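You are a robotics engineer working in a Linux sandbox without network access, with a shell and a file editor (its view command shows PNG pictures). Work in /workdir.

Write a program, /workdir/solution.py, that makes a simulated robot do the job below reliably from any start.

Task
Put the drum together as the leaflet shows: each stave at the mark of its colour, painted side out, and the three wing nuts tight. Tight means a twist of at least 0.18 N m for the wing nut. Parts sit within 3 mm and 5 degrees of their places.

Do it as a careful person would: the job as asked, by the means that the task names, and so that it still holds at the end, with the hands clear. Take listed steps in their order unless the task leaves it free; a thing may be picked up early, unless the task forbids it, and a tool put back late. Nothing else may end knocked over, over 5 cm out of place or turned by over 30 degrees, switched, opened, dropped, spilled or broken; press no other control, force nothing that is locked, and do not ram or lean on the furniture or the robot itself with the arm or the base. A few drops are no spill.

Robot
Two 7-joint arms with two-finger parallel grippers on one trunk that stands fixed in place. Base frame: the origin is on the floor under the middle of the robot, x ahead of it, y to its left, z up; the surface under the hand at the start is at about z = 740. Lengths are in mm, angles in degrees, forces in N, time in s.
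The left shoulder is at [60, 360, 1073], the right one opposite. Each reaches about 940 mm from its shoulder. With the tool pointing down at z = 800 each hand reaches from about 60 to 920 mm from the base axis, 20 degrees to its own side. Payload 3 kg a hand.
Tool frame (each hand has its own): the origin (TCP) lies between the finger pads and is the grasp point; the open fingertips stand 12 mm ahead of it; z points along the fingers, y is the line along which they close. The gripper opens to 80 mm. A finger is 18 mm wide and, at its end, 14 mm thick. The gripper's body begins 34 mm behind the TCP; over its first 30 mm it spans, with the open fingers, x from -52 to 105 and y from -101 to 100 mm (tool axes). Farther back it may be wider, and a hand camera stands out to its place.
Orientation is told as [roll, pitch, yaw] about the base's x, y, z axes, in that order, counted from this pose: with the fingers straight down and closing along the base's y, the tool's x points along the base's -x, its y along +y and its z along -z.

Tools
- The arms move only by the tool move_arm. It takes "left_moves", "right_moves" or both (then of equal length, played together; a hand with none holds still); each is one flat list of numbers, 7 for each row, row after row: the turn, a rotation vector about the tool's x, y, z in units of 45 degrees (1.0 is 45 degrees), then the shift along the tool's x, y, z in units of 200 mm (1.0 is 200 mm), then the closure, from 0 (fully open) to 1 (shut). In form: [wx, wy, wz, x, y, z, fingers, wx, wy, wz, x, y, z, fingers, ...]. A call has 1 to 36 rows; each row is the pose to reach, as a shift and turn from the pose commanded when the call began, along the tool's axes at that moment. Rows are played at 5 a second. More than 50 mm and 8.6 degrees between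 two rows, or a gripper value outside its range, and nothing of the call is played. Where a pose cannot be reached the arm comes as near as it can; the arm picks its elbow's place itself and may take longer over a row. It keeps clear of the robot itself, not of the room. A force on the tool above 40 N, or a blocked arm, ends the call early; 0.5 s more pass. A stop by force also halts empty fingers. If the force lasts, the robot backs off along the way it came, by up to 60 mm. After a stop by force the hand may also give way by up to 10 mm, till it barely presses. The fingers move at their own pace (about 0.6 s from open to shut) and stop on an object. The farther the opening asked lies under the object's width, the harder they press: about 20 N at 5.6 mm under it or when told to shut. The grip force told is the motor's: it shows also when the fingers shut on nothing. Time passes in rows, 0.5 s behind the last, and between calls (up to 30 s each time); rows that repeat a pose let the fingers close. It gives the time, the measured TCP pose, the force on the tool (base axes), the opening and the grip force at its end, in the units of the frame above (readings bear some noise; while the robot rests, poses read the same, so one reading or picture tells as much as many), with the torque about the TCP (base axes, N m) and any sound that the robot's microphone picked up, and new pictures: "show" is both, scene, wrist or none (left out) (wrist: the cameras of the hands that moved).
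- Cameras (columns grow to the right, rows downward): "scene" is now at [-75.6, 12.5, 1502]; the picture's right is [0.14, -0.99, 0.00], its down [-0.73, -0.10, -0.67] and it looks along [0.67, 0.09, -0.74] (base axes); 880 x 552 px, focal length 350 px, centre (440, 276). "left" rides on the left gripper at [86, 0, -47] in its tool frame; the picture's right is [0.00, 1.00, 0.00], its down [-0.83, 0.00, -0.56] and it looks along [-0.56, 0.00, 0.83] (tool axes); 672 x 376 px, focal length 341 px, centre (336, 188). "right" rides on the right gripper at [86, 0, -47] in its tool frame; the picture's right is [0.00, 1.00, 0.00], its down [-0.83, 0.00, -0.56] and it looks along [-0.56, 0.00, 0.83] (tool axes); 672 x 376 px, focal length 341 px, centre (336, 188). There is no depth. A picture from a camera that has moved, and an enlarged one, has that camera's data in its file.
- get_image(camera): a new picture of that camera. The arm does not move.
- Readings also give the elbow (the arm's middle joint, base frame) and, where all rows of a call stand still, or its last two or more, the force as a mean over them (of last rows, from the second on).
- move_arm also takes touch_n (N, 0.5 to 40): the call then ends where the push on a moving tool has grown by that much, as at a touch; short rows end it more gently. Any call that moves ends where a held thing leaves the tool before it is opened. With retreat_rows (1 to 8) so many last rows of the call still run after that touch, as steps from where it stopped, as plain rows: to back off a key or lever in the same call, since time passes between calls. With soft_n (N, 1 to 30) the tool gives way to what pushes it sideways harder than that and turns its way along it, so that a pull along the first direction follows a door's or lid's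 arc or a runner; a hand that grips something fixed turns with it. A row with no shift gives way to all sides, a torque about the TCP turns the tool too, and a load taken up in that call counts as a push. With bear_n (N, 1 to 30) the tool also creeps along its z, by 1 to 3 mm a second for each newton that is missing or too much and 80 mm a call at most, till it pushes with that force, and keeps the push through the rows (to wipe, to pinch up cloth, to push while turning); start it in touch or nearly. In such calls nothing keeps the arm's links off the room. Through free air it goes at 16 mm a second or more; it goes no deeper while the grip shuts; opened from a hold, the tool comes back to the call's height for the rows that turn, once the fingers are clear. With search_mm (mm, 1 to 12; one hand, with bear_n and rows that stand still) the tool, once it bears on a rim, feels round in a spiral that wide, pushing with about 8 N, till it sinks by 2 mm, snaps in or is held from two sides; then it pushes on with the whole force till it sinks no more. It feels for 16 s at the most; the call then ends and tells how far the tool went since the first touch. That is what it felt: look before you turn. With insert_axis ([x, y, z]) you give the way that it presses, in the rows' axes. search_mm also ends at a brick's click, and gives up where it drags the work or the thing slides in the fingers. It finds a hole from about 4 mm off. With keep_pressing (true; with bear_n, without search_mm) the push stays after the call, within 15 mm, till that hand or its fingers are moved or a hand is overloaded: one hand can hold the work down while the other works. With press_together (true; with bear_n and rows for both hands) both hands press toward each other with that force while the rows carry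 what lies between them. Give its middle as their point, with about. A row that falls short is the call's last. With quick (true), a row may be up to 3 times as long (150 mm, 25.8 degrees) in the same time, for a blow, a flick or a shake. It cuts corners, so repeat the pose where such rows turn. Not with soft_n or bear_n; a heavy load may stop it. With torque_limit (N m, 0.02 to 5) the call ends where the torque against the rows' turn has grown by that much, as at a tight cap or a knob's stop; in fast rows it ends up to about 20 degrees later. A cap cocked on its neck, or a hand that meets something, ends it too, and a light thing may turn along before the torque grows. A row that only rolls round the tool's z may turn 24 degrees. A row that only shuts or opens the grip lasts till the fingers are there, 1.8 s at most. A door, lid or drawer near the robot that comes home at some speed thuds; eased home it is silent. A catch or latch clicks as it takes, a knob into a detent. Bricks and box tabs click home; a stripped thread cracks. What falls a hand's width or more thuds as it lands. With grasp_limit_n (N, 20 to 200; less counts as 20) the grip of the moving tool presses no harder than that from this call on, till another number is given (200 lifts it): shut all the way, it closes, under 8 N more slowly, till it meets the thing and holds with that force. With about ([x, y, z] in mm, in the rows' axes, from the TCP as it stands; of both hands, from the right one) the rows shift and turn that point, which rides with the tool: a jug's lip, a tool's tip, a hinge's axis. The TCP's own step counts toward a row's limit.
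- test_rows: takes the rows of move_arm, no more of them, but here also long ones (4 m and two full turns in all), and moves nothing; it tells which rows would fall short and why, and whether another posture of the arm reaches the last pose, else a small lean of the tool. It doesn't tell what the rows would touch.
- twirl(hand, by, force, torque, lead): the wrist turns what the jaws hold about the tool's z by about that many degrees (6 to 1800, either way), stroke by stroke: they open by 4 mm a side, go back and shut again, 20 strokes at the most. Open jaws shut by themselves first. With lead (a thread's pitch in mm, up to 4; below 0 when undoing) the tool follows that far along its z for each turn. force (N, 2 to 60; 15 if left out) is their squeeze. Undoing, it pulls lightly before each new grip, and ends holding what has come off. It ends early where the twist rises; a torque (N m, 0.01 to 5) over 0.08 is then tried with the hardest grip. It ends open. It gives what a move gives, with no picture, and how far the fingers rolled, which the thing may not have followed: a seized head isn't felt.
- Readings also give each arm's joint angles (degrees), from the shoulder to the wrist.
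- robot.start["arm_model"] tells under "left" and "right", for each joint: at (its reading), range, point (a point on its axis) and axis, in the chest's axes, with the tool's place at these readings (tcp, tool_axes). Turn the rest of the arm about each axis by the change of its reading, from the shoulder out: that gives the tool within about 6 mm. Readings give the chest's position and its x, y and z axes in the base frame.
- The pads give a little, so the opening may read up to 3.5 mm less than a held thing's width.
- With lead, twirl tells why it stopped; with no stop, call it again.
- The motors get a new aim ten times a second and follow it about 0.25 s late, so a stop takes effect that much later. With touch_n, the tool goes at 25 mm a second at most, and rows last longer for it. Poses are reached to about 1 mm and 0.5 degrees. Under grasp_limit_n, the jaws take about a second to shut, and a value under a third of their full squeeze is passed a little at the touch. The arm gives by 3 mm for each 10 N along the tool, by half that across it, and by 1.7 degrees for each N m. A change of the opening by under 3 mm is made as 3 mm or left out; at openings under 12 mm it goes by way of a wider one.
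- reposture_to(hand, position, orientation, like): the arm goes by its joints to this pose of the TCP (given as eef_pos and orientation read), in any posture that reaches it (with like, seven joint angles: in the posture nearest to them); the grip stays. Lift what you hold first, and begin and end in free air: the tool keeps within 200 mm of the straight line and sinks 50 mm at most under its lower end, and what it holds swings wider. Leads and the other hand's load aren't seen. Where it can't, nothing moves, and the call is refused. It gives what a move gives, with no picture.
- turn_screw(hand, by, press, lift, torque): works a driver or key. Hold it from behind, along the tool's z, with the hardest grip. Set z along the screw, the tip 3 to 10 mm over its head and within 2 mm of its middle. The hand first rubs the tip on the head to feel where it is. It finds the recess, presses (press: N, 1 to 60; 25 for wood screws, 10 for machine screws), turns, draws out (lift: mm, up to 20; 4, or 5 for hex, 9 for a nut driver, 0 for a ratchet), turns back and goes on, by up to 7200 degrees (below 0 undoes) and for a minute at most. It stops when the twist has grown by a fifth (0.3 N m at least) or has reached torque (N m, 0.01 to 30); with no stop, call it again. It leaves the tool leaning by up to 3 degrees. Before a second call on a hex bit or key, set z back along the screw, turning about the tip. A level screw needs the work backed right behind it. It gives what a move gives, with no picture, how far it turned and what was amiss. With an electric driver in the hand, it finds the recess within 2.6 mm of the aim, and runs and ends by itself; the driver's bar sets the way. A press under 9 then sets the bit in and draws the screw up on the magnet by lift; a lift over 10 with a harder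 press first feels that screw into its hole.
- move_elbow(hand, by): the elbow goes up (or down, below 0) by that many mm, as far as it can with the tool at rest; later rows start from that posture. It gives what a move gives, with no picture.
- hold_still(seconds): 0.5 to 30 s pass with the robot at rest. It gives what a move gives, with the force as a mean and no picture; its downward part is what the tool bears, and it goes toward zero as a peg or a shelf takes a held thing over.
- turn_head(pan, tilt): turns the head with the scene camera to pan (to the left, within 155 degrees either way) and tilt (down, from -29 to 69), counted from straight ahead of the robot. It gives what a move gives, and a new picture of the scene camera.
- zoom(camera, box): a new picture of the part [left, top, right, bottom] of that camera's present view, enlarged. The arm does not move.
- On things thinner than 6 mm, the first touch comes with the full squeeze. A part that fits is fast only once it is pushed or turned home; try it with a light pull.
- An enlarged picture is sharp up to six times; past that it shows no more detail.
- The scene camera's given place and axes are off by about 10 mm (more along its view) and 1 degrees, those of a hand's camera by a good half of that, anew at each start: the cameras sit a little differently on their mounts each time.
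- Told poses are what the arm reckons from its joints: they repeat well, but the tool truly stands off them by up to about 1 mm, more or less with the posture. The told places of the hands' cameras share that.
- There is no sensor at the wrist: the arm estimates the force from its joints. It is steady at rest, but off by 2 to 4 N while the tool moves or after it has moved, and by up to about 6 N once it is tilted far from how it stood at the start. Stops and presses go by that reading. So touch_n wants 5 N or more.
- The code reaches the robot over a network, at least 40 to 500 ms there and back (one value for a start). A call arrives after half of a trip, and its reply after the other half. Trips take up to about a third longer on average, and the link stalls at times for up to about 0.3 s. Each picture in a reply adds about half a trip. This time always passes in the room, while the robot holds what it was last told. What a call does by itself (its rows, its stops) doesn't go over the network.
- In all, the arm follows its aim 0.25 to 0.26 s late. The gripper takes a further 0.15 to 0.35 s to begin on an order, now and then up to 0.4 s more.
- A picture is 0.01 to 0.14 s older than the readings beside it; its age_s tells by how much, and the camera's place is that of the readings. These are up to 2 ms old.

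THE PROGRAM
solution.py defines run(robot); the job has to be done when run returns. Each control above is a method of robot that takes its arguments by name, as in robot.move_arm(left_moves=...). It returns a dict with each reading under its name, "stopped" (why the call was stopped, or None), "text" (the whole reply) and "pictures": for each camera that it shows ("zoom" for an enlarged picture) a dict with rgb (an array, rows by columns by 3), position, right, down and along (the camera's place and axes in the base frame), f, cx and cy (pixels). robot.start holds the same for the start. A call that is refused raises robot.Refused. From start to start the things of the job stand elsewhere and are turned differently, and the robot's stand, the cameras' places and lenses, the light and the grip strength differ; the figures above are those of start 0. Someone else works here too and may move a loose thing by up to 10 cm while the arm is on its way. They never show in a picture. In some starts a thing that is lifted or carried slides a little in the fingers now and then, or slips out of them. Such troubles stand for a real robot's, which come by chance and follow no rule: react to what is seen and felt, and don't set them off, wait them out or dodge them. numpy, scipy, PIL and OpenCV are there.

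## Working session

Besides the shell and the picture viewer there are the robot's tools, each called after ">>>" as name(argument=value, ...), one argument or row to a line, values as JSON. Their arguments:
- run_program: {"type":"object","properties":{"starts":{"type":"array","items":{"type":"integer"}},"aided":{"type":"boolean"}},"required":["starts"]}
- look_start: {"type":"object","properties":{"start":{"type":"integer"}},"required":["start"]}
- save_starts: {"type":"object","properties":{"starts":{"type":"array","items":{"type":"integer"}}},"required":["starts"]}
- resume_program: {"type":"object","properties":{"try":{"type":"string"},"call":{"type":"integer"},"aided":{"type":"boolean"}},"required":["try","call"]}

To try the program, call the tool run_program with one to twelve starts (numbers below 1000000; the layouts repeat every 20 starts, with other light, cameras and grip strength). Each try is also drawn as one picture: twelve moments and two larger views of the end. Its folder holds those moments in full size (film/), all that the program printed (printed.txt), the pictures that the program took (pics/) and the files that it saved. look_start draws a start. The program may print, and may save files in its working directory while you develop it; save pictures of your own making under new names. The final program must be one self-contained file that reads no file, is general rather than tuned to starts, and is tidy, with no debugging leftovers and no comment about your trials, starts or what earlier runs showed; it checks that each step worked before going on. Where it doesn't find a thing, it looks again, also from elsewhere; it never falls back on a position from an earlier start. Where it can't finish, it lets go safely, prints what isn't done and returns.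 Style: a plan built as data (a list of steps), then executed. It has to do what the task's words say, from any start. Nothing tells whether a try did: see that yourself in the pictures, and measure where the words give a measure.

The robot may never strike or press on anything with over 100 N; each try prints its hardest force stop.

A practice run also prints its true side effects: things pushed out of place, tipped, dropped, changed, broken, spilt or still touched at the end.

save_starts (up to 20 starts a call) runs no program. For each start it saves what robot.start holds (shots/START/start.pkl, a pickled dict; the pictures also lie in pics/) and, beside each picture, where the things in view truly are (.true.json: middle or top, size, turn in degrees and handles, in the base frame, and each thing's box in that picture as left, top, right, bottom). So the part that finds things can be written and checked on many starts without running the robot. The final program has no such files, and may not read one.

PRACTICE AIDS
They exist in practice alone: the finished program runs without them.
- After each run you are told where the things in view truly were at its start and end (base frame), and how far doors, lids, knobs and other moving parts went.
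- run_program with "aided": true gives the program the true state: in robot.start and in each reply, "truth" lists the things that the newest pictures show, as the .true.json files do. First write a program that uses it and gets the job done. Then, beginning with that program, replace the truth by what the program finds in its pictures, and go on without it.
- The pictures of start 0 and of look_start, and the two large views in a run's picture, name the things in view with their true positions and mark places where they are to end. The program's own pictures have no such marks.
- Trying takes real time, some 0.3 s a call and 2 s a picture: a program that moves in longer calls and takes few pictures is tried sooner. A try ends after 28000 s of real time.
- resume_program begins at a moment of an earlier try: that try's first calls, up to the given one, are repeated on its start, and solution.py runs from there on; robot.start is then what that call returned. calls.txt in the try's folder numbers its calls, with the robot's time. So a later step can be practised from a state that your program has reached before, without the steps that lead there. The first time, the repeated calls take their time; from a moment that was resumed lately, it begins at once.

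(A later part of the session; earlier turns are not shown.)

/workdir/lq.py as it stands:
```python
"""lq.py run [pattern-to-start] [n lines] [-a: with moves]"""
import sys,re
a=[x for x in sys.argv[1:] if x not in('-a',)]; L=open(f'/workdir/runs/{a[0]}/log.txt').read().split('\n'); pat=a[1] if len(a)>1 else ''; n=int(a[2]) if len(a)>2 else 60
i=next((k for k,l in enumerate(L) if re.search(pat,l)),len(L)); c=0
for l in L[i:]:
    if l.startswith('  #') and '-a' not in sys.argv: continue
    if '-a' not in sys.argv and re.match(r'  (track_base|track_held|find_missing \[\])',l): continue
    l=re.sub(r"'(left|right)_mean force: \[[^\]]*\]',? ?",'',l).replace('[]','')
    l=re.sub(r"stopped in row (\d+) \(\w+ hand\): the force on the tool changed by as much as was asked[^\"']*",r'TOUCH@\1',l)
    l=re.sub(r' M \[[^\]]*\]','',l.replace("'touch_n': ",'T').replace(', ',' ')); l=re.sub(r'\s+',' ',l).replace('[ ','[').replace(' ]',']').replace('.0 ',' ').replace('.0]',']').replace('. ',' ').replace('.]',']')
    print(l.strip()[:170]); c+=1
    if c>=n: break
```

>>> resume_program(
  try="runs/047_start136",
  call=498,
)

```text
start 136: the program ran to its end; ended at 909 s after 38 calls; force stops 0; side effects: none; picture: runs/049_start136/film.png
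truly, at the start (base frame, mm): drum base middle [594.0, 55.0, 840.0], turned -90.0 degrees; red stave middle [619.0, 374.0, 814.0], turned -73.0 degrees; white stave middle [686.0, 314.0, 814.0], turned -73.0 degrees; blue stave middle [754.0, 253.0, 814.0], turned -73.0 degrees; red stave middle [710.0, 239.0, 814.0], turned -73.0 degrees; white stave middle [707.0, 402.0, 814.0], turned -73.0 degrees; blue stave middle [643.0, 300.0, 814.0], turned -73.0 degrees; red stave middle [730.0, 328.0, 814.0], turned -73.0 degrees; white stave middle [666.0, 226.0, 814.0], turned -73.0 degrees; blue stave middle [663.0, 388.0, 814.0], turned -73.0 degrees; bearing ring middle [418.0, -203.0, 750.0], turned 8.0 degrees; drum head middle [675.0, -150.0, 751.0], turned -90.0 degrees; tension hoop middle [494.0, 317.0, 748.0], turned -60.0 degrees; buffer middle [454.0, 52.0, 746.0], turned 152.0 degrees; buffer middle [559.0, -214.0, 746.0], turned -7.0 degrees; buffer middle [758.0, -14.0, 746.0], turned 81.0 degrees
truly, at the end (base frame, mm): drum base middle [594.0, 55.0, 840.0], turned -90.0 degrees; white stave middle [530.0, 14.0, 820.0], turned -51.0 degrees; blue stave middle [531.0, 97.0, 820.0], turned -130.0 degrees; red stave middle [515.0, 55.0, 820.0], turned -90.0 degrees; blue stave middle [569.0, -8.0, 820.0], turned -10.0 degrees; white stave middle [569.0, 119.0, 820.0], turned -170.0 degrees; bearing ring middle [580.0, 54.0, 889.0], turned 82.0 degrees; drum head middle [580.0, 55.0, 905.0], turned -76.0 degrees; tension hoop middle [594.0, 56.0, 911.0], turned -90.0 degrees; buffer middle [531.0, 141.0, 925.0], turned -135.0 degrees; buffer middle [679.0, 54.0, 925.0], turned -9.0 degrees; buffer middle [758.0, -14.0, 746.0], turned 81.0 degrees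; wing nut middle [588.0, -300.0, 752.0], turned -72.0 degrees; wing nut middle [661.0, -275.0, 748.0], turned -81.0 degrees; wing nut middle [729.0, -294.0, 748.0], turned -129.0 degrees; stave board middle [687.0, 314.0, 750.0], turned -73.0 degrees
```

```bash
cd /workdir && python lq.py 049_start136 "== survey" 8 -a;  python lq.py 047_start136 "step 3" 70 -a | grep -v "track_base" | cut -c1-110 | sed -n '9,42p'
```

```text
== survey call 498 t 844.2
# 499 r 16 t 849 [418.5 -190.5 1099.8] [-4.4 -17.3 73.9] F [1.1 1.1 0.3] w 28.2 0.1
# 501 r 14 t 857.8 [380.1 -600.3 1100] [-0.3 -0.1 -0.1] F [0.5 0.5 2.3] w 28.2 0.1
track_base [581.9 54.59 738.9 -0 -0 -0.38] sup [0.65] scene off [0 -0 -0 -0 -0 0] (0.3s)
track_rack [692.45 313.38 739.13 -0.22 -0.42 107.02] [689.25 312.39 739.07 0.09 0.18 107.09] (0.5s)
# 511 l 18 t 865.1 [589.6 142.5 988] [-0.1 -0.1 -95.1] F [0.6 0.7 0.3] w 79.5 0.1
# 513 l 20 t 869.8 [509.3 4.7 987.8] [0 -0.2 34.5] F [-0.1 -0.7 -0.8] w 79.5 0.1
spot buffer 0.86 at [425.7 -183.16 738.88] moved [0.7 -3.16 -0.03] [-0.01 -0.04 -0] (0.0s)
# 115 l 20 t 199.2 [569 124.2 1036.2] [0.1 -0.1 -170.4] F [0.8 2 -0.8] w 10.2 26.9
track_held 0.71 [0.79 0.48] moved [0.73 0.38 0.08 0.45 0.25 0.65] (0.4s)
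# 118 l 2 t 201.1 [569.8 124.6 1028.3] [0.6 -0.1 -169.8] F [0.9 1.8 -1.2] w 10.2 27.1
# 119 l 26 {T7.0} t 206.9 [570.1 124.2 902.5] [0.6 -0.1 -169.9] F [-0.5 1 -0.6] w 10.2 26.6
# 122 l 3 t 208.7 [570.7 118.4 897.1] [0.6 -0.2 -169.9] F [-1.1 0 -1.6] w 10.2 26.7
# 123 l 4 t 210.1 [569.3 118.2 897.2] [0.6 0.3 -169.9] F [-0.4 0.1 -1] w 10.2 27
# 124 l 4 t 211.5 [571.3 118.7 896.9] [0.5 -0.3 -169.9] F [-1.3 0.8 0.1] w 10.2 26.8
# 125 l 4 t 212.9 [570.4 118.6 897.3] [0.5 -0.3 -169.9] F [0.5 0.2 0] w 10.2 27.1
# 126 l 7 {T7.0} t 214.9 [570.3 118.5 892.6] [0.4 -0.4 -169.9] F [-0.4 0.4 4.9] w 10.2 27.2
# 127 l 5 t 216.5 [569.7 124.9 901] [0.6 0.3 -169.9] F [-0.6 -0.4 -0.3] w 10.2 27
# 128 l 11 t 219.3 [568.9 124.5 1035.8] [0.6 -0.1 -169.8] F [-0.3 1.4 0.2] w 10.2 26.7
track_held 0.73 [0.79 0.52] moved [-0 -0.06 0.11 -0.19 -0.03 0.32] (0.4s)
# 131 l 2 t 221.2 [569.8 124.4 1027.5] [0.6 -0.1 -169.8] F [0.6 0.7 -1] w 10.2 26.6
# 132 l 25 {T7.0} t 226.8 [569.6 124.6 903.3] [0.2 -0.1 -169.4] F [-0.1 0.8 0.1] w 10.2 27
# 135 l 3 t 228.6 [570.4 118.4 897.2] [0.5 0.3 -169.9] F [-1.7 0.9 0] w 10.2 27
# 136 l 3 t 229.8 [570.3 118.5 896.8] [0.5 -0.3 -169.9] F [0.1 0.1 0.3] w 10.2 27
# 137 l 4 t 231.2 [571 118.8 897.1] [0.4 0.1 -169.9] F [-0.7 0.1 -1.2] w 10.2 27.1
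# 138 l 4 t 232.6 [570.1 117.4 896.9] [0.5 0.1 -169.9] F [-1.3 1.5 -0.7] w 10.2 26.9
# 139 l 7 {T7.0} t 234.8 [569.9 117.6 893.3] [0.4 0.2 -169.9] F [-1 1.4 0.1] w 10.2 27.2 ["TOUCH@7's line as f
# 140 l 5 t 236.4 [569.8 124 902.5] [0.5 -0.3 -169.9] F [-0.6 0.5 -0.2] w 10.2 26.7
# 141 l 10 t 239.1 [569.3 124.7 1036.6] [0.5 -0.3 -169.9] F [-0.4 1.5 -0.9] w 10.2 27.1
track_held 0.72 [0.79 0.51] moved [0.33 0.21 0.18 -0.02 -0.04 0.35] (0.4s)
# 144 l 2 t 241 [569.7 123.9 1027.4] [0.5 0.3 -169.4] F [0.5 1.2 0.7] w 10.2 26.4
# 145 l 25 {T7.0} t 246.6 [569.5 124.8 903.4] [0.5 0.2 -169.4] F [0.4 0.4 -0.3] w 10.2 26.7
# 148 l 3 t 248.3 [570.4 118.6 896.3] [0.5 0.1 -170.3] F [-0.2 -0.5 0.2] w 10.2 27.3
# 149 l 4 t 249.7 [571.1 117.7 897.4] [0.4 0.5 -169.8] F [-2.4 0.5 0.1] w 10.2 27.4
# 150 l 3 t 250.9 [570.9 119.3 897] [0.8 0.3 -170.2] F [-0.9 0 0] w 10.2 27
# 151 l 3 t 252.1 [570.6 117.7 896.4] [0.8 0.2 -169.8] F [-1.7 0.4 0.2] w 10.2 26.7
# 152 l 7 {T7.0} t 254.2 [570.2 117.6 893.9] [0.8 0.2 -169.8] F [-1.1 0.3 0.5] w 10.2 26.7 ["TOUCH@7's line as
# 153 l 5 t 255.8 [569.4 124.3 902.1] [0.3 0.2 -169.7] F [-1 1 -0.1] w 10.2 26.6
# 154 l 10 t 258.4 [568.3 124.5 1036.2] [0.3 0.3 -170.2] F [0.1 0.8 -0.1] w 10.2 27.5
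track_held 0.72 [0.78 0.51] moved [-0.2 -0.26 0.03 -0.14 0.2 0.4] (0.4s)
# 157 l 2 t 260.3 [569.9 124.7 1028] [0.8 0.3 -169.7] F [0.8 0.2 0] w 10.2 27.4
# 158 l 26 {T7.0} t 266.1 [569.1 124.9 902.6] [0.3 0.3 -169.8] F [-0.5 0.3 -0.2] w 10.2 27.1
```

```bash
cd /workdir && for f in $(grep -l "slipped from" runs/0[2-4]*/log.txt); do grep -B2 "slipped from" $f | grep -v "^--" | awk -v f=$(basename $(dirname $f)) '/^  #/{sub(/ \[[^]]*\] F.*w /," w "); print f, substr($0,1,150)} /TROUBLE/{print "     ",$0}'; done | cut -c1-190 | head -50
```

```text
021_start0   # 119 l 5  t 213.7 [756.6, 255.4, 900.7] w 10.5 19.7 
021_start0   # 120 l 19  t 216.6 [673.7, 117.7, 1035.7] w the measured one']
      !! TROUBLE the white stave slipped from the fingers
031_start0   # 165 l 5  t 295.4 [801.1, 335.7, 900.0] w 10.5 20.0 
031_start0   # 166 l 26  t 299.7 [751.5, 170.9, 1076.1] w the measured one']
      !! TROUBLE the white stave slipped from the fingers
031_start10   # 29 l 2  t 75.1 [715.8, 449.8, 875.4] w 10.5 21.2 ['left_mean force: [2.01, 0.33, 0.78]', 'right_mean force: [0.81, -1.84, -0.44]']
031_start10   # 30 l 5  t 76.7 [716.3, 449.9, 899.8] w the measured one']
      !! TROUBLE the red stave slipped from the fingers
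031_start7   # 51 l 5  t 121.5 [751.4, 200.0, 898.4] w 9.1 30.9 
031_start7   # 52 l 17  t 124.7 [620.8, 74.7, 1034.3] w the measured one']
      !! TROUBLE the red stave slipped from the fingers
038_start7   # 81 l 3  t 214.4 [557.7, 4.9, 899.3] w the measured one']
      !! TROUBLE the red stave slipped from the fingers
039_start21   # 98 l 5 {'touch_n': 10} t 190.2 [677.2, 225.9, 899.5] w 10.3 31.9 
039_start21   # 99 l 25  t 191.9 [676.6, 226.4, 991.3] w the measured one']
      !! TROUBLE the red stave slipped from the fingers
039_start26   # 57 l 5 {'touch_n': 10} t 118.3 [707.6, 393.0, 898.8] w 10.2 42.6 
039_start26   # 58 l 18  t 122.5 [511.3, 155.2, 1036.4] w the measured one']
      !! TROUBLE the red stave slipped from the fingers
043_start131   # 366 l 5 {'touch_n': 10} t 652.4 [759.8, 386.0, 898.7] w 10.3 32.0 
043_start131   # 367 l 18  t 655.1 [755.6, 287.4, 1036.4] w the measured one']
      !! TROUBLE the blue stave slipped from the fingers
```

```bash
cd /workdir && wc -l src/*.py && cp -r src src_049 && cat src/e_find.py
```

```text
   116 src/a_geom.py
   151 src/b_shapes.py
   345 src/c_vision.py
   312 src/d_arm.py
   170 src/e_find.py
   322 src/f_bench.py
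   399 src/g_moves.py
   431 src/h_work.py
  2246 total
# ---------------------------------------------------------------- finding things

TABLE = 740.0
AREA = np.array([[300, -500], [980, 620]], float)
FLAT = [4, 4, 1, 0.3, 0.3, 4]
LYING_NUT = [turn(pitch * Y) @ turn(roll * Z) for pitch, roll in ((90, 0), (116, 0), (90, 22), (90, -22))]
RESTS = {"ring": [np.eye(3)], "head": [np.eye(3)], "hoop": [np.eye(3)], "buffer": [np.eye(3), turn(90 * Y)],
         "nut": LYING_NUT + [np.eye(3), turn(180 * Y)]}


def chart(view, height, step, area=AREA):
    """The picture as seen from above at that height: its points, their colours, and which are in sight."""
    xs, ys = (np.arange(low, high, step) for low, high in np.transpose(area))
    points = grid(xs, ys, height).reshape(len(xs), len(ys), 3)
    pixels = view.project(points)
    return points, view.read(view.rgb, pixels), view.inside(pixels)


def summits(points, values, size, least):
    found = (values == ndimage.maximum_filter(values, size)) & (values > least)
    return points[found][np.argsort(-values[found])]


def find_base(view, base):
    """Finds the base by its circle of marks, in a picture whose camera may be well off. Tells how well it shows."""
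    points, image, seen = chart(view, TABLE + BASE_HEIGHT, 2.0)
    radius = np.hypot(*np.meshgrid(span(82, 2), span(82, 2)))
    marks, middle = (abs(radius - 55) < 5) | (abs(radius - 75) < 6), radius < 42
    kernel = (marks / marks.sum() - 2 * middle / middle.sum()).astype(np.float32)
    paints = paint_map(image)
    shares = np.min([cv2.filter2D(((paints == k) & seen).astype(np.float32), -1, kernel) for k in range(2)], 0)
    found = [(0, base.pose)]
    for spot in summits(points, shares, 21, 0.02)[:6]:
        if max(f[0] for f in found) > 0.45:
            break
        toward = (at(view.pose) - spot) / (view.pose[2, 3] - spot[2])
        rests = [pose(toward * rise + TABLE * Z) for rise in span(30, 6)]
        frames = (pose(spot * [1, 1, 0] + grid(span(9, 3), span(9, 3), 0))[:, None, None] @ np.array(rests)[:, None]
                  @ spin(Z, span(18, 4))).reshape(-1, 4, 4)
        found += hunt([view], base, frames, 3, span(3, 1), [4, 4, 8, 1.5, 1.5, 4], [], 3)
    best = max(found, key=lambda f: f[0])[1]
    found = []
    for turned in 0, 40, 80:
        base.pose = best @ spin(Z, turned)
        found.append((sharpen([view], base, [4, 4, 8, 1.5, 1.5, 2], []), base.pose))
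    quality, base.pose = max(found, key=lambda f: f[0])
    return quality


def find_round(views, body, floor, others, area=AREA):
    """Places where the ring, the head or the hoop may lie flat, as (support, pose), best first."""
    places = grid(*(np.arange(low, high, 4.0) for low, high in np.transpose(area)))
    for thing in others:
        if thing.kind in ("ring", "head", "hoop", "base") and thing is not body and thing.known and not thing.hand:
            places = places[np.linalg.norm(places - at(thing.pose)[:2], axis=1) > 140]
    if not len(places):
        return []
    turns = span(60, 2) if body.kind == "hoop" else [0]
    return hunt(views, body, spread_out(shift(z=floor), places, [0]), 4, turns, FLAT, others, 5)


def likeness(view, kind, height, area):
    """Where, seen from above, the picture is brassier (nut) or blacker (buffer) than its surroundings."""
    points, image, seen = chart(view, height, 1.5, np.array(area) + [[-40], [40]])
    ground, image = cv2.medianBlur(image, 51), cv2.GaussianBlur(image, (0, 0), 0.8)
    if kind == "nut":
        like = (tint(image)[..., 1] < tint(ground)[..., 1] - 0.22) & (tint(image)[..., 0] > 0)
    else:
        like = (abs(tint(image)).max(-1) < 0.25) & (image.max(-1) < 0.8 * ground.max(-1))
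    return points, cv2.GaussianBlur((like & seen).astype(np.float32), (0, 0), 5.5 if kind == "nut" else 4)


def find_small(views, body, floor, others, area=AREA, most=14):
    """Places where a buffer or a nut may lie, as (support, pose), best first."""
    rest, spots = [b for b in others if b is not body], []
    for view in views:
        points, like = likeness(view, body.kind, floor + 8, area)
        seen = summits(points, like, 17, 0.2 if body.kind == "nut" else 0.35)
        seen = seen[((seen[:, :2] > area[0]) & (seen[:, :2] < area[1])).all(1) & ~view.hidden(seen + 8 * Z, rest)]
        spots += [spot for spot in seen[:most // len(views)] if all(norm(spot - s) > 6 for s in spots)]
    rests = [resting(body.shape, axes, floor) for axes in RESTS[body.kind]]
    found = []
    for spot in spots:
        frames = spread_out(rests, spot[:2] + grid(span(8, 1.6), span(8, 1.6)), np.arange(0, 360, 9))
        found += hunt(views, body, frames, 1.6, span(4, 2), [2, 2, 1, 4, 4, 4], rest, 4)[:1]
    return sorted((f for f in found if any(has_colour(view, body, f[1]) for view in views)), key=lambda f: -f[0])


def has_colour(view, body, frame):
    """Whether the view shows brass where a nut in that pose would be, or black where a buffer would."""
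    points = apply(frame, 0.3 * body.shape.cloud.mean(0) + 0.7 * body.shape.cloud)
    colours, ground = (view.read(view.rgb, view.project(p)[None])[0] for p in (points, points.mean(0) + polar(26, span(180, 10))))
    red, blue = tint(colours).T
    match = (blue < -0.7) & (red < 0.6) if body.kind == "nut" else colours.max(1) < 0.62 * np.median(ground.max(1))
    return match.mean() > 0.3


def straight_edges(views, floor, area, leaflets, count=36):
    """Straight edges in space on which the views agree and that are not print, as pairs of ends, the surest first."""
    heights = grid(*[floor + np.arange(1, 240, 4.0)] * 2)
    along, found = np.linspace(0.05, 0.95, 10)[:, None], []
    for view in views:
        view.field(1)
        lines = cv2.HoughLinesP(np.uint8(view.fields[0].any(2)), 1, np.pi / 180, 20, minLineLength=28, maxLineGap=5)
        for line in np.reshape([] if lines is None else lines, (-1, 2, 2)) + 0.5:
            ends = np.stack([view.on_level(line[k], heights[:, k:k + 1]) for k in (0, 1)], 1)
            length = np.linalg.norm(ends[:, 1] - ends[:, 0], axis=1)
            keep = (length > 22) & (length < 140) & ((ends[..., :2] > area[0]) & (ends[..., :2] < area[1])).all((1, 2))
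            if keep.any():
                points = ends[keep, :1] * (1 - along) + ends[keep, 1:] * along
                agree = [v.agreement(points, 2) for v in views]
                merit = np.min([np.sum(agree, 0) - a for a in agree], 0) * np.sqrt(length[keep])
                best = ends[keep][merit.argmax()]
                if not view.hidden(best + 20 * unit(best - at(view.pose)), leaflets).all():
                    found.append((merit.max(), best))
    kept = []
    for _, ends in sorted(found, key=lambda f: -f[0]):
        if len(kept) < count and all(np.linalg.norm(np.cross(ends - k[0], unit(k[1] - k[0])), axis=1).max() > 4 for k in kept):
            kept.append(ends)
    return kept


def find_stave(views, stave, floor, others, area):
    """Poses in which a stave may stand, lean or lie, as (support, pose), best first."""
    frames = []
    for first, last in straight_edges(views, floor, area, [b for b in others if b.kind == "leaflet"]):
        slides = span(max(STAVE_LENGTH - norm(last - first), 0) / 2, 6) + STAVE_LENGTH / 2
        corners = pose([[x, y, z] for x, y in ((-20.9, 5.5), (20.9, 5.5), (-23.4, -1.4), (23.4, -1.4)) for z in slides])
        for way in last - first, first - last:
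            frames.append(pose((first + last) / 2, turn(swing(Z, way))) @ spin(Z, span(180, 10)[1:])[:, None] @ corners)
    frames = np.concatenate([np.reshape(f, (-1, 4, 4)) for f in frames] + [stave.pose[None]])
    frames = frames[(frames[:, 2] @ np.c_[stave.shape.cloud[::9], np.ones(len(stave.shape.cloud[::9]))].T).min(1) > floor - 7]
    values = sum(scores(view, stave, frames, 2.5, most=90) for view in views) if len(frames) else np.zeros(1)
    flips = [shift(z=-60) @ spin(X, a) @ spin(Z, b) @ shift(z=60) for a in (0, 180) for b in (0, 180)]
    found, stave = [], Body("stave", STAVE, stave.pose)
    for frame in peaks(frames, values, 6, 20, [[0, 0, -60]]):
        for flip in flips:
            stave.pose = frame @ flip
            quality = sharpen(views, stave, [4, 4, 4, 6, 6, 6], others, (6, 3, 1.5, 0.8))
            found.append((quality * paint_agreement(views, stave, others), stave.pose))
    return sorted(found, key=lambda f: -f[0])


def stave_faces(stave):
    """Points on the stave's outer side, top end, inner side and tenon."""
    depths = np.arange(-100, 0, 8)
    outer = (polar(69.6, span(12, 6) + 90) - 63.5 * Y + depths[:, None, None] * Z).reshape(-1, 3)
    faces = outer, grid(span(15, 3), span(3, 3), 0.5), grid(span(14, 7), -6, depths), grid(span(8, 4), [-3.8, 3.4], [-128, -124])
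    return [apply(stave.pose, points) for points in faces]


def paints_seen(views, stave, others):
    """For each of those faces, the paints that the views show on it."""
    return [[paint for view in views if (paint := paint_of(view.colour(points, others + [stave])))] for points in stave_faces(stave)]


def paint_agreement(views, stave, others):
    """1 where the faces that should be painted are and the others are not, down to a half."""
    agree = [(paint == "wood") == (k > 1) for k, paints in enumerate(paints_seen(views, stave, others)) for paint in paints]
    return 0.5 + 0.5 * np.mean(agree or [0])


def stave_paint(views, stave, others):
    outer, top = paints_seen(views, stave, others)[:2]
    paints = [paint for paint in outer + outer + top if paint != "wood"]
    return max(paints, key=paints.count, default=None)


FINDERS = {"ring": find_round, "hoop": find_round, "head": find_round, "stave": find_stave, "buffer": find_small, "nut": find_small}
```

```bash
cd /workdir && cat src/f_bench.py
```

```text
# ---------------------------------------------------------------- what is on the table

SHOWS = {"base": 0.3, "stave": 0.35, "ring": 0.45, "head": 0.4, "hoop": 0.45, "buffer": 0.55, "nut": 0.34}
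MEMBRANE = 162.7


class Bench:
    """Knows where things are, and keeps that up to date."""

    def __init__(self, rig):
        self.rig, self.floor = rig, TABLE
        self.base = Body("base", BASE, shift(z=TABLE))
        self.parts = [Body(kind, shape, shift(z=TABLE)) for kind, shape, count in (
            ("ring", RING, 1), ("hoop", HOOP, 1), ("head", HEAD, 1), ("buffer", BUFFER, 3), ("nut", NUT, 3))
            for _ in range(count)]
        for part in self.parts:
            part.known = False
        self.furniture, self.marks, self.rack, self.bare, self.ghosts = [], [], None, None, []
        self.crowd, self.at_drum = (None, None, None), rig.mounts["scene"]

    @property
    def bodies(self):
        return [self.base] + self.furniture + [p for p in self.parts if p.known]

    def obstacles(self, leave_out=None):
        """The surface points of all that lies or stands about, and a search tree over them."""
        bodies = [b for b in self.bodies if b is not leave_out and not b.hand]
        key = [b.pose.tobytes() for b in bodies]
        if key != self.crowd[0]:
            cloud = np.concatenate([apply(b.pose, b.shape.cloud) for b in bodies])
            cloud = cloud[np.unique(np.round(cloud / 3), axis=0, return_index=True)[1]]
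            self.crowd = (key, cloud, cKDTree(cloud))
        return self.crowd[1:]

    def overview(self):
        corners = grid(AREA[:, 0], AREA[:, 1] * [0.9, 0.9], [TABLE])
        return self.rig.look_over(np.concatenate([corners, corners[2:] + 120 * Z]))

    def calibrate(self, hand, views):
        """Works out how the hand's camera sits, from its views of the base and of its own fingers."""
        mount, seen = self.rig.mounts[hand], []
        for view in views:
            probe = Body("base", BASE, self.base.pose)
            if find_base(view, probe) > SHOWS["base"]:
                thirds = round(heading((inv(self.base.pose) @ probe.pose)[:, 0]) / 120)
                seen.append((view, inv(view.pose) @ probe.pose @ spin(Z, -120 * thirds)))
        if len(seen) < 3:
            raise Trouble(f"the {hand} camera does not see the base")
        points = np.concatenate([polar(70, [0, 90, 180, 270], BASE_HEIGHT), polar(ROD_RADIUS, [0, 120, 240], 100)])
        start = seen[0][0].told @ seen[0][1]

        def unpack(x):
            return pose(x[:3], turn(x[3:6])), pose(at(start) + x[6:9], turn((heading(start[:, 0]) + x[9]) * Z))

        def misses(x):
            sits, base = unpack(x)
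            gaps = [apply(view.told @ sits @ local, points) - apply(base, points) for view, local in seen]
            return np.r_[np.ravel(gaps), x[:3] / 12, x[3:6], (base[2, 3] - self.floor) * 0.5]

        mount.pose, self.base.pose = unpack(least_squares(misses, np.zeros(10), loss="soft_l1").x)
        pivot = inv(views[0].told) @ views[0].tools[hand]
        fit(views, [], {mount: (pivot, [1.5, 1.5, 1.5, 0.02, 0.02, 0.1])}, reaches=(2, 1, 0.5))
        sharpen([view for view, _ in seen], self.base, [2, 2, 2, 0.02, 0.02, 1], [])
        self.floor = self.base.pose[2, 3]

    def take_stock(self, wide, view, seen_base):
        """With the base measured by the hands, sets the scene camera right and finds all else."""
        mount, turns = view.mount, round(heading((inv(self.base.pose) @ seen_base)[:, 0]) / 120)
        mount.pose = inv(view.told) @ self.base.pose @ spin(Z, 120 * turns) @ inv(seen_base) @ view.pose
        fit([view], [self.base], {mount: (mount.pose, [10, 10, 20, 1, 1, 1])})
        self.marks = [paint_of(view.colour(apply(self.base.pose, polar(75, 20 + 40 * k + span(12, 2), BASE_HEIGHT)), [self.base]))
                      for k in range(9)]
        self.find_rack(view)
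        self.find_leaflets(wide)
        self.find_missing([view])
        flat = [p for p in self.parts if p.known and p.kind != "stave"]
        free = {p: (pose(middle_of(p)), [3, 3, 0.1, 0.1, 0.1, 3]) for p in flat}
        fit([view], [self.base] + flat, {**free, mount: (mount.pose, [3, 3, 3, 0.3, 0.3, 0.3])}, self.bodies)
        self.map_table(view)

    def find_rack(self, view):
        probe = Body("rack", FULL_RACK, np.eye(4))
        places = grid(*(np.arange(low, high, 7.0) for low, high in np.transpose(AREA)))
        for yaws in 90 + span(30, 6), 270 + span(150, 6):
            found = hunt([view], probe, spread_out(shift(z=self.floor), places, yaws), 7, span(4, 1), FLAT, [self.base])
            if found and found[0][0] > 0.55:
                break
        if not found or found[0][0] < 0.4:
            raise Trouble("the rack of staves is not in sight")
        self.rack = Body("rack", RACK, found[0][1])
        self.furniture.append(self.rack)
        staves = [Body("stave", STAVE, slot) for slot in self.rack_slots()]
        self.parts += staves
        for stave in staves:
            stave.colour = stave_paint([view], stave, self.bodies)

    def find_leaflets(self, view):
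        probe = Body("leaflet", LEAFLET, np.eye(4))
        frames = spread_out(shift(z=self.floor), grid(np.arange(600, 1100, 9.0), np.arange(-500, 900, 9.0)), span(24, 3))
        for quality, frame in hunt([view], probe, frames, 9, span(3, 1), [10, 10, 1, 0.3, 0.3, 5], self.bodies, 10):
            if quality > 0.42 and all(norm(at(frame) - at(b.pose)) > 380 for b in self.furniture if b.kind == "leaflet"):
                self.furniture.append(Body("leaflet", LEAFLET, frame))

    def missing(self, kind=None):
        return [p for p in self.parts if not p.known and kind in (None, p.kind)]

    def credible(self, part, quality, frame):
        """Whether a sighting counts. It has to be clearer where a hand has looked in vain."""
        doubt = 0.1 * sum(norm(middle_of(part, frame) - ghost) < 15 for ghost in self.ghosts)
        return quality - doubt > SHOWS[part.kind] and not self.taken(part, frame)

    def find_missing(self, views, area=AREA):
        """Looks for the parts whose place is not known, among the edges that nothing known accounts for."""
        for kind, finder in FINDERS.items():
            for floor, region in self.levels(kind, area):
                count = len(self.missing(kind))
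                if not count:
                    break
                for view in views:
                    view.discount(self.bodies if kind == "stave" else [], self.bodies)
                for quality, frame in finder(views, self.missing(kind)[0], floor, self.bodies, region):
                    if self.missing(kind) and self.credible(self.missing(kind)[0], quality, frame):
                        self.identify(views, kind, frame)
        for view in views:
            view.discount([], [])

    def levels(self, kind, area):
        """The heights on which such a part may lie, each with its area."""
        yield self.floor, area
        if kind in ("buffer", "nut") and any(p.placed for p in self.parts):
            yield self.floor + MEMBRANE, at(self.base.pose)[:2] + [[-75], [75]]
            yield self.floor + RACK_HEIGHT, at(self.rack.pose)[:2] + [[-120], [120]]

    def identify(self, views, kind, frame):
        """Settles which of the missing parts it is that has been found."""
        paint = stave_paint(views, Body(kind, STAVE, frame), self.bodies) if kind == "stave" else None
        part = max(self.missing(kind), key=lambda p: p.colour == paint)
        part.pose, part.known = frame, True

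    def review(self, views, parts):
        """Checks that these parts are where they were last, as far as the views show those places. The first is the sharpest."""
        for part in parts:
            if sum(len(view.showing(part, self.bodies)) for view in views) > 60:
                quality, frame = self.spot(views[:1], part)
                if quality < SHOWS[part.kind] + 0.1:
                    quality, frame = max((quality, frame), self.spot(views, part), key=lambda f: f[0])
                part.known = self.credible(part, quality + 0.08 * part.placed, frame)
                stays = (part.placed and part.kind == "buffer") or displacement(part, frame) < 3.5
                if part.placed and part.kind == "nut":
                    part.pose = pose(at(part.pose), level(frame)[:3, :3])
                    part.known = part.known or any(has_colour(view, part, part.pose) for view in views)
                elif part.known and not stays:
                    part.pose = frame

    def map_table(self, view):
        """Notes how far each spot of the table is from its edge and from things that are not the job's."""
        points, image, seen = chart(view, self.floor, 5.0)
        tints = tint(cv2.GaussianBlur(image, (0, 0), 0.8))
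        wood = abs(tints - np.median(tints[paint_map(image) == 3], 0)).max(-1) < 0.17
        covered = view.hidden(points.reshape(-1, 3), self.bodies).reshape(wood.shape)
        free = ndimage.binary_closing(seen & (wood | ndimage.binary_dilation(covered, iterations=2)))
        self.bare = points.reshape(-1, 3), 5 * ndimage.distance_transform_edt(free).ravel()

    def free_spots(self, room, part, count=6):
        """Spots of the bare table with that much room around, the handiest first."""
        points, margin = self.bare
        apart = cKDTree(self.obstacles(part)[0][:, :2]).query(points[:, :2])[0]
        merit = np.minimum(apart, 170) + np.minimum(margin, room + 40) - 0.12 * np.linalg.norm(points[:, :2] - [520, 0], axis=1)
        merit[(margin < room) | (apart < room)] = -np.inf
        spots = []
        while len(spots) < count and np.isfinite(merit.max()):
            spots.append(points[merit.argmax()])
            merit[np.linalg.norm(points - spots[-1], axis=1) < 70] = -np.inf
        return spots

    def drum_outline(self):
        return apply(self.base.pose, np.concatenate([polar(115, span(180, 30), z) for z in (0, ROD_HEIGHT + 10)]))

    def follow_base(self, before):
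        for part in self.parts:
            if part.placed:
                part.pose = self.base.pose @ inv(before) @ part.pose

    def blocked(self, scene):
        return len(scene.showing(self.base, self.bodies)) < 200

    def track_base(self, scene, close=None):
        """Finds the base again in a picture of the scene camera, unless an arm is in its way, and more exactly in one from a hand."""
        before, spread = self.base.pose, [2, 2, 0.05, 0.01, 0.01, 1]
        first = close if close and self.blocked(scene) else scene
        self.base.pose = level(raised(before, self.floor - before[2, 3]))
        if sharpen([first], self.base, spread, self.bodies, (1.5, 0.8)) < 0.45:
            self.base.pose = before
            for reach, step in (12, 2), (130, 4):
                offsets = grid(span(reach, step), span(reach, step), 0, 0, 0, span(4 + reach / 5, step))
                found = self.hunt_drum(first, at(before), offsets, step, 4)
                if found and found[0][0] > SHOWS["base"]:
                    self.base.pose = found[0][1]
                    break
            else:
                raise Trouble("the base is not where it was")
        self.follow_base(before)
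        if close:
            before = self.base.pose
            sharpen([close], self.base, [0.7, 0.7, 0.3, 0.05, 0.05, 0.2], self.bodies, (1.5, 1, 0.6))
            self.follow_base(before)
        if close and first is scene:
            scene.mount = self.at_drum = Mount(scene.mount.pose)
            pivot = inv(scene.told) @ pose(middle_of(self.base))
            fit([scene], [self.base], {scene.mount: (pivot, [1, 1, 0.5, 0.05, 0.05, 0.2])}, self.bodies, (1.5, 0.8))

    def rack_slots(self):
        return self.rack.pose @ pose(np.column_stack([RACK_PLACES, np.full(9, RACK_HEIGHT + STAVE_LENGTH)]))

    def in_rack(self, part):
        return part.kind == "stave" and part.pose[2, 2] > 0.99 and \
            np.linalg.norm(at(self.rack_slots()) - at(part.pose), axis=1).min() < 9

    def on_base(self, part):
        return np.linalg.norm((apply(part.pose, part.shape.cloud) - at(self.base.pose))[:, :2], axis=1).min() < 75

    def track_rack(self, view):
        """Follows the rack, with the staves in it, where it has been moved."""
        before = self.rack.pose
        staves = [b for b in self.bodies if self.in_rack(b)]
        others = [b for b in self.bodies if b is not self.rack and b not in staves]
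        probe = Body("rack", sum((STAVE.moved(inv(before) @ s.pose) for s in staves), RACK), before)
        frames = varied(before, before, grid(span(120, 4), span(120, 4), 0, 0, 0, span(32, 4)))
        for quality, frame in hunt([view], probe, frames, 4, span(3, 1), FLAT, others, 4, True)[:1]:
            if quality > support([view], probe, others) + 0.1:
                for body in staves + [self.rack]:
                    body.pose = frame @ inv(before) @ body.pose

    def hunt_drum(self, view, pivot, offsets, step, count):
        """Looks for the base with all that is on it, shifted by the offsets and turned about the pivot."""
        back = inv(self.base.pose)
        shapes = [p.shape.unseen() if p.kind == "nut" else p.shape for p in self.parts if p.placed]
        frames = [back @ p.pose for p in self.parts if p.placed]
        drum = Body("drum", sum(map(Shape.moved, shapes, frames), BASE), self.base.pose)
        return hunt([view], drum, varied(drum.pose, pose(pivot), offsets), step, span(2, 0.7),
                    [2, 2, 0.05, 0.01, 0.01, 1], [b for b in self.bodies if b.hand], count, True)

    def track_drag(self, hand, nut, turned):
        """Follows the drum after the hand has turned that nut by so much. Returns how far the drum has turned along."""
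        before, axes = self.base.pose, nut.pose[:3, :3]
        offsets = grid(span(3, 1.5), span(3, 1.5), 0, 0, 0, np.arange(-turned - 4, 4, 0.8))
        scene = self.rig.look_at(self.drum_outline())
        scene.mount = self.at_drum
        found = self.hunt_drum(self.rig.look(hand) if self.blocked(scene) else scene, at(nut.pose), offsets, 1.5, 2)
        if not found or found[0][0] < SHOWS["base"]:
            raise Trouble("the drum is not where it was")
        self.base.pose = found[0][1]
        self.follow_base(before)
        nut.pose = pose(at(nut.pose), axes)
        return -heading((inv(before) @ self.base.pose)[:, 0])

    def refine_held(self, views, part):
        fit(views, [part], {part: (np.eye(4), [0.7, 0.5, 0.3, 1.5, 1.5, 1.5])}, self.bodies, (2, 1, 0.6))

    def track_held(self, views, part):
        """Measures how the part sits in the fingers, also where it has slid."""
        pivot, before, others = np.eye(4), part.pose, self.bodies
        for view in views:
            view.discount([b for b in others if b is self.base or b.placed], others)
        self.refine_held(views, part)
        found = [(support(views, part, others) + 0.09, part.pose)]
        offsets = grid(span(8, 1), 0, np.arange(-2, 15), 0, span(14, 0.7), 0)
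        frames, part.pose = varied(before, pivot, offsets), before
        values = sum(scores(view, part, frames, 0.8, view.showing(part, others)) for view in views)
        for part.pose in peaks(frames, values, 3, 3, part.shape.cloud[[0, -1]]):
            fit(views, [part], {part: (pivot, [1.5, 0.5, 1.5, 1.5, 1.5, 1.5])}, others, (2, 1, 0.6))
            found.append((support(views, part, others), part.pose))
        quality, part.pose = max(found, key=lambda f: f[0])
        return quality

    def spot(self, views, part, reach=7.2):
        """Finds a part again that lies or stands about where it did. Returns how well it shows, and its pose."""
        turns = [0] if part.kind in ROUND else span(48 if part.kind == "nut" else 6, 3)
        tilt = 2 if part.kind in ("stave", "nut") else 0.5
        offsets = grid(span(reach, 1.2), span(reach, 1.2), 0, 0, 0, turns)
        frames = varied(part.pose, pose(middle_of(part)), offsets)
        spread = [2, 2, 0.4, tilt, tilt, min(max(turns), 3)]
        found = hunt(views, part, frames, 1.2, np.unique(np.clip(turns, -2, 2)), spread, self.bodies, 3, part.kind != "nut")
        quality, frame = (found + [(0, part.pose)])[0]
        if part.kind == "stave":
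            outer, top = paints_seen(views, Body("stave", STAVE, frame), [b for b in self.bodies if b is not part])[:2]
            if outer + top and part.colour not in outer + top:
                return 0, part.pose
        return quality, frame

    def relocate(self, view, part):
        """Finds a loose part in a hand's picture, where it was or nearby."""
        middle = middle_of(part)
        found = [self.spot([view], part)]
        if part.kind in RESTS and found[0][0] < 0.68:
            nearby = FINDERS[part.kind]([view], part, self.level_under(part), self.bodies, middle[:2] + [[-130], [130]])
            found += [f for f in nearby if f[0] > found[0][0] + 0.08 and not self.taken(part, f[1])]
        quality, frame = max(found, key=lambda f: f[0])
        if quality < SHOWS[part.kind]:
            part.known = False
            self.ghosts.append(middle)
            raise Trouble(f"the {part.name} is not where it was")
        part.pose = level(frame) if angle(frame[:3, 2], Z) < 3 and part.kind != "stave" else frame

    def level_under(self, part):
        lowest = apply(part.pose, part.shape.cloud)[:, 2].min()
        return self.floor if lowest < self.floor + 3 else lowest

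    def taken(self, part, frame):
        """Whether another part of that kind is known to be there."""
        return any(norm(middle_of(part, frame) - middle_of(p)) < 11 for p in self.bodies if p is not part and p.kind == part.kind)

    def seated(self, views, part):
        """Whether the part shows in its seat."""
        quality, frame = self.spot(views, part, 4.8)
        off = inv(part.pose) @ frame
        good = quality > 0.8 * SHOWS[part.kind] and norm(at(off)) < 3.5 and angle(off[:3, 2], Z) < 6
        if good and part.kind == "nut":
            part.pose = pose(at(part.pose), level(frame)[:3, :3])
        return good
```

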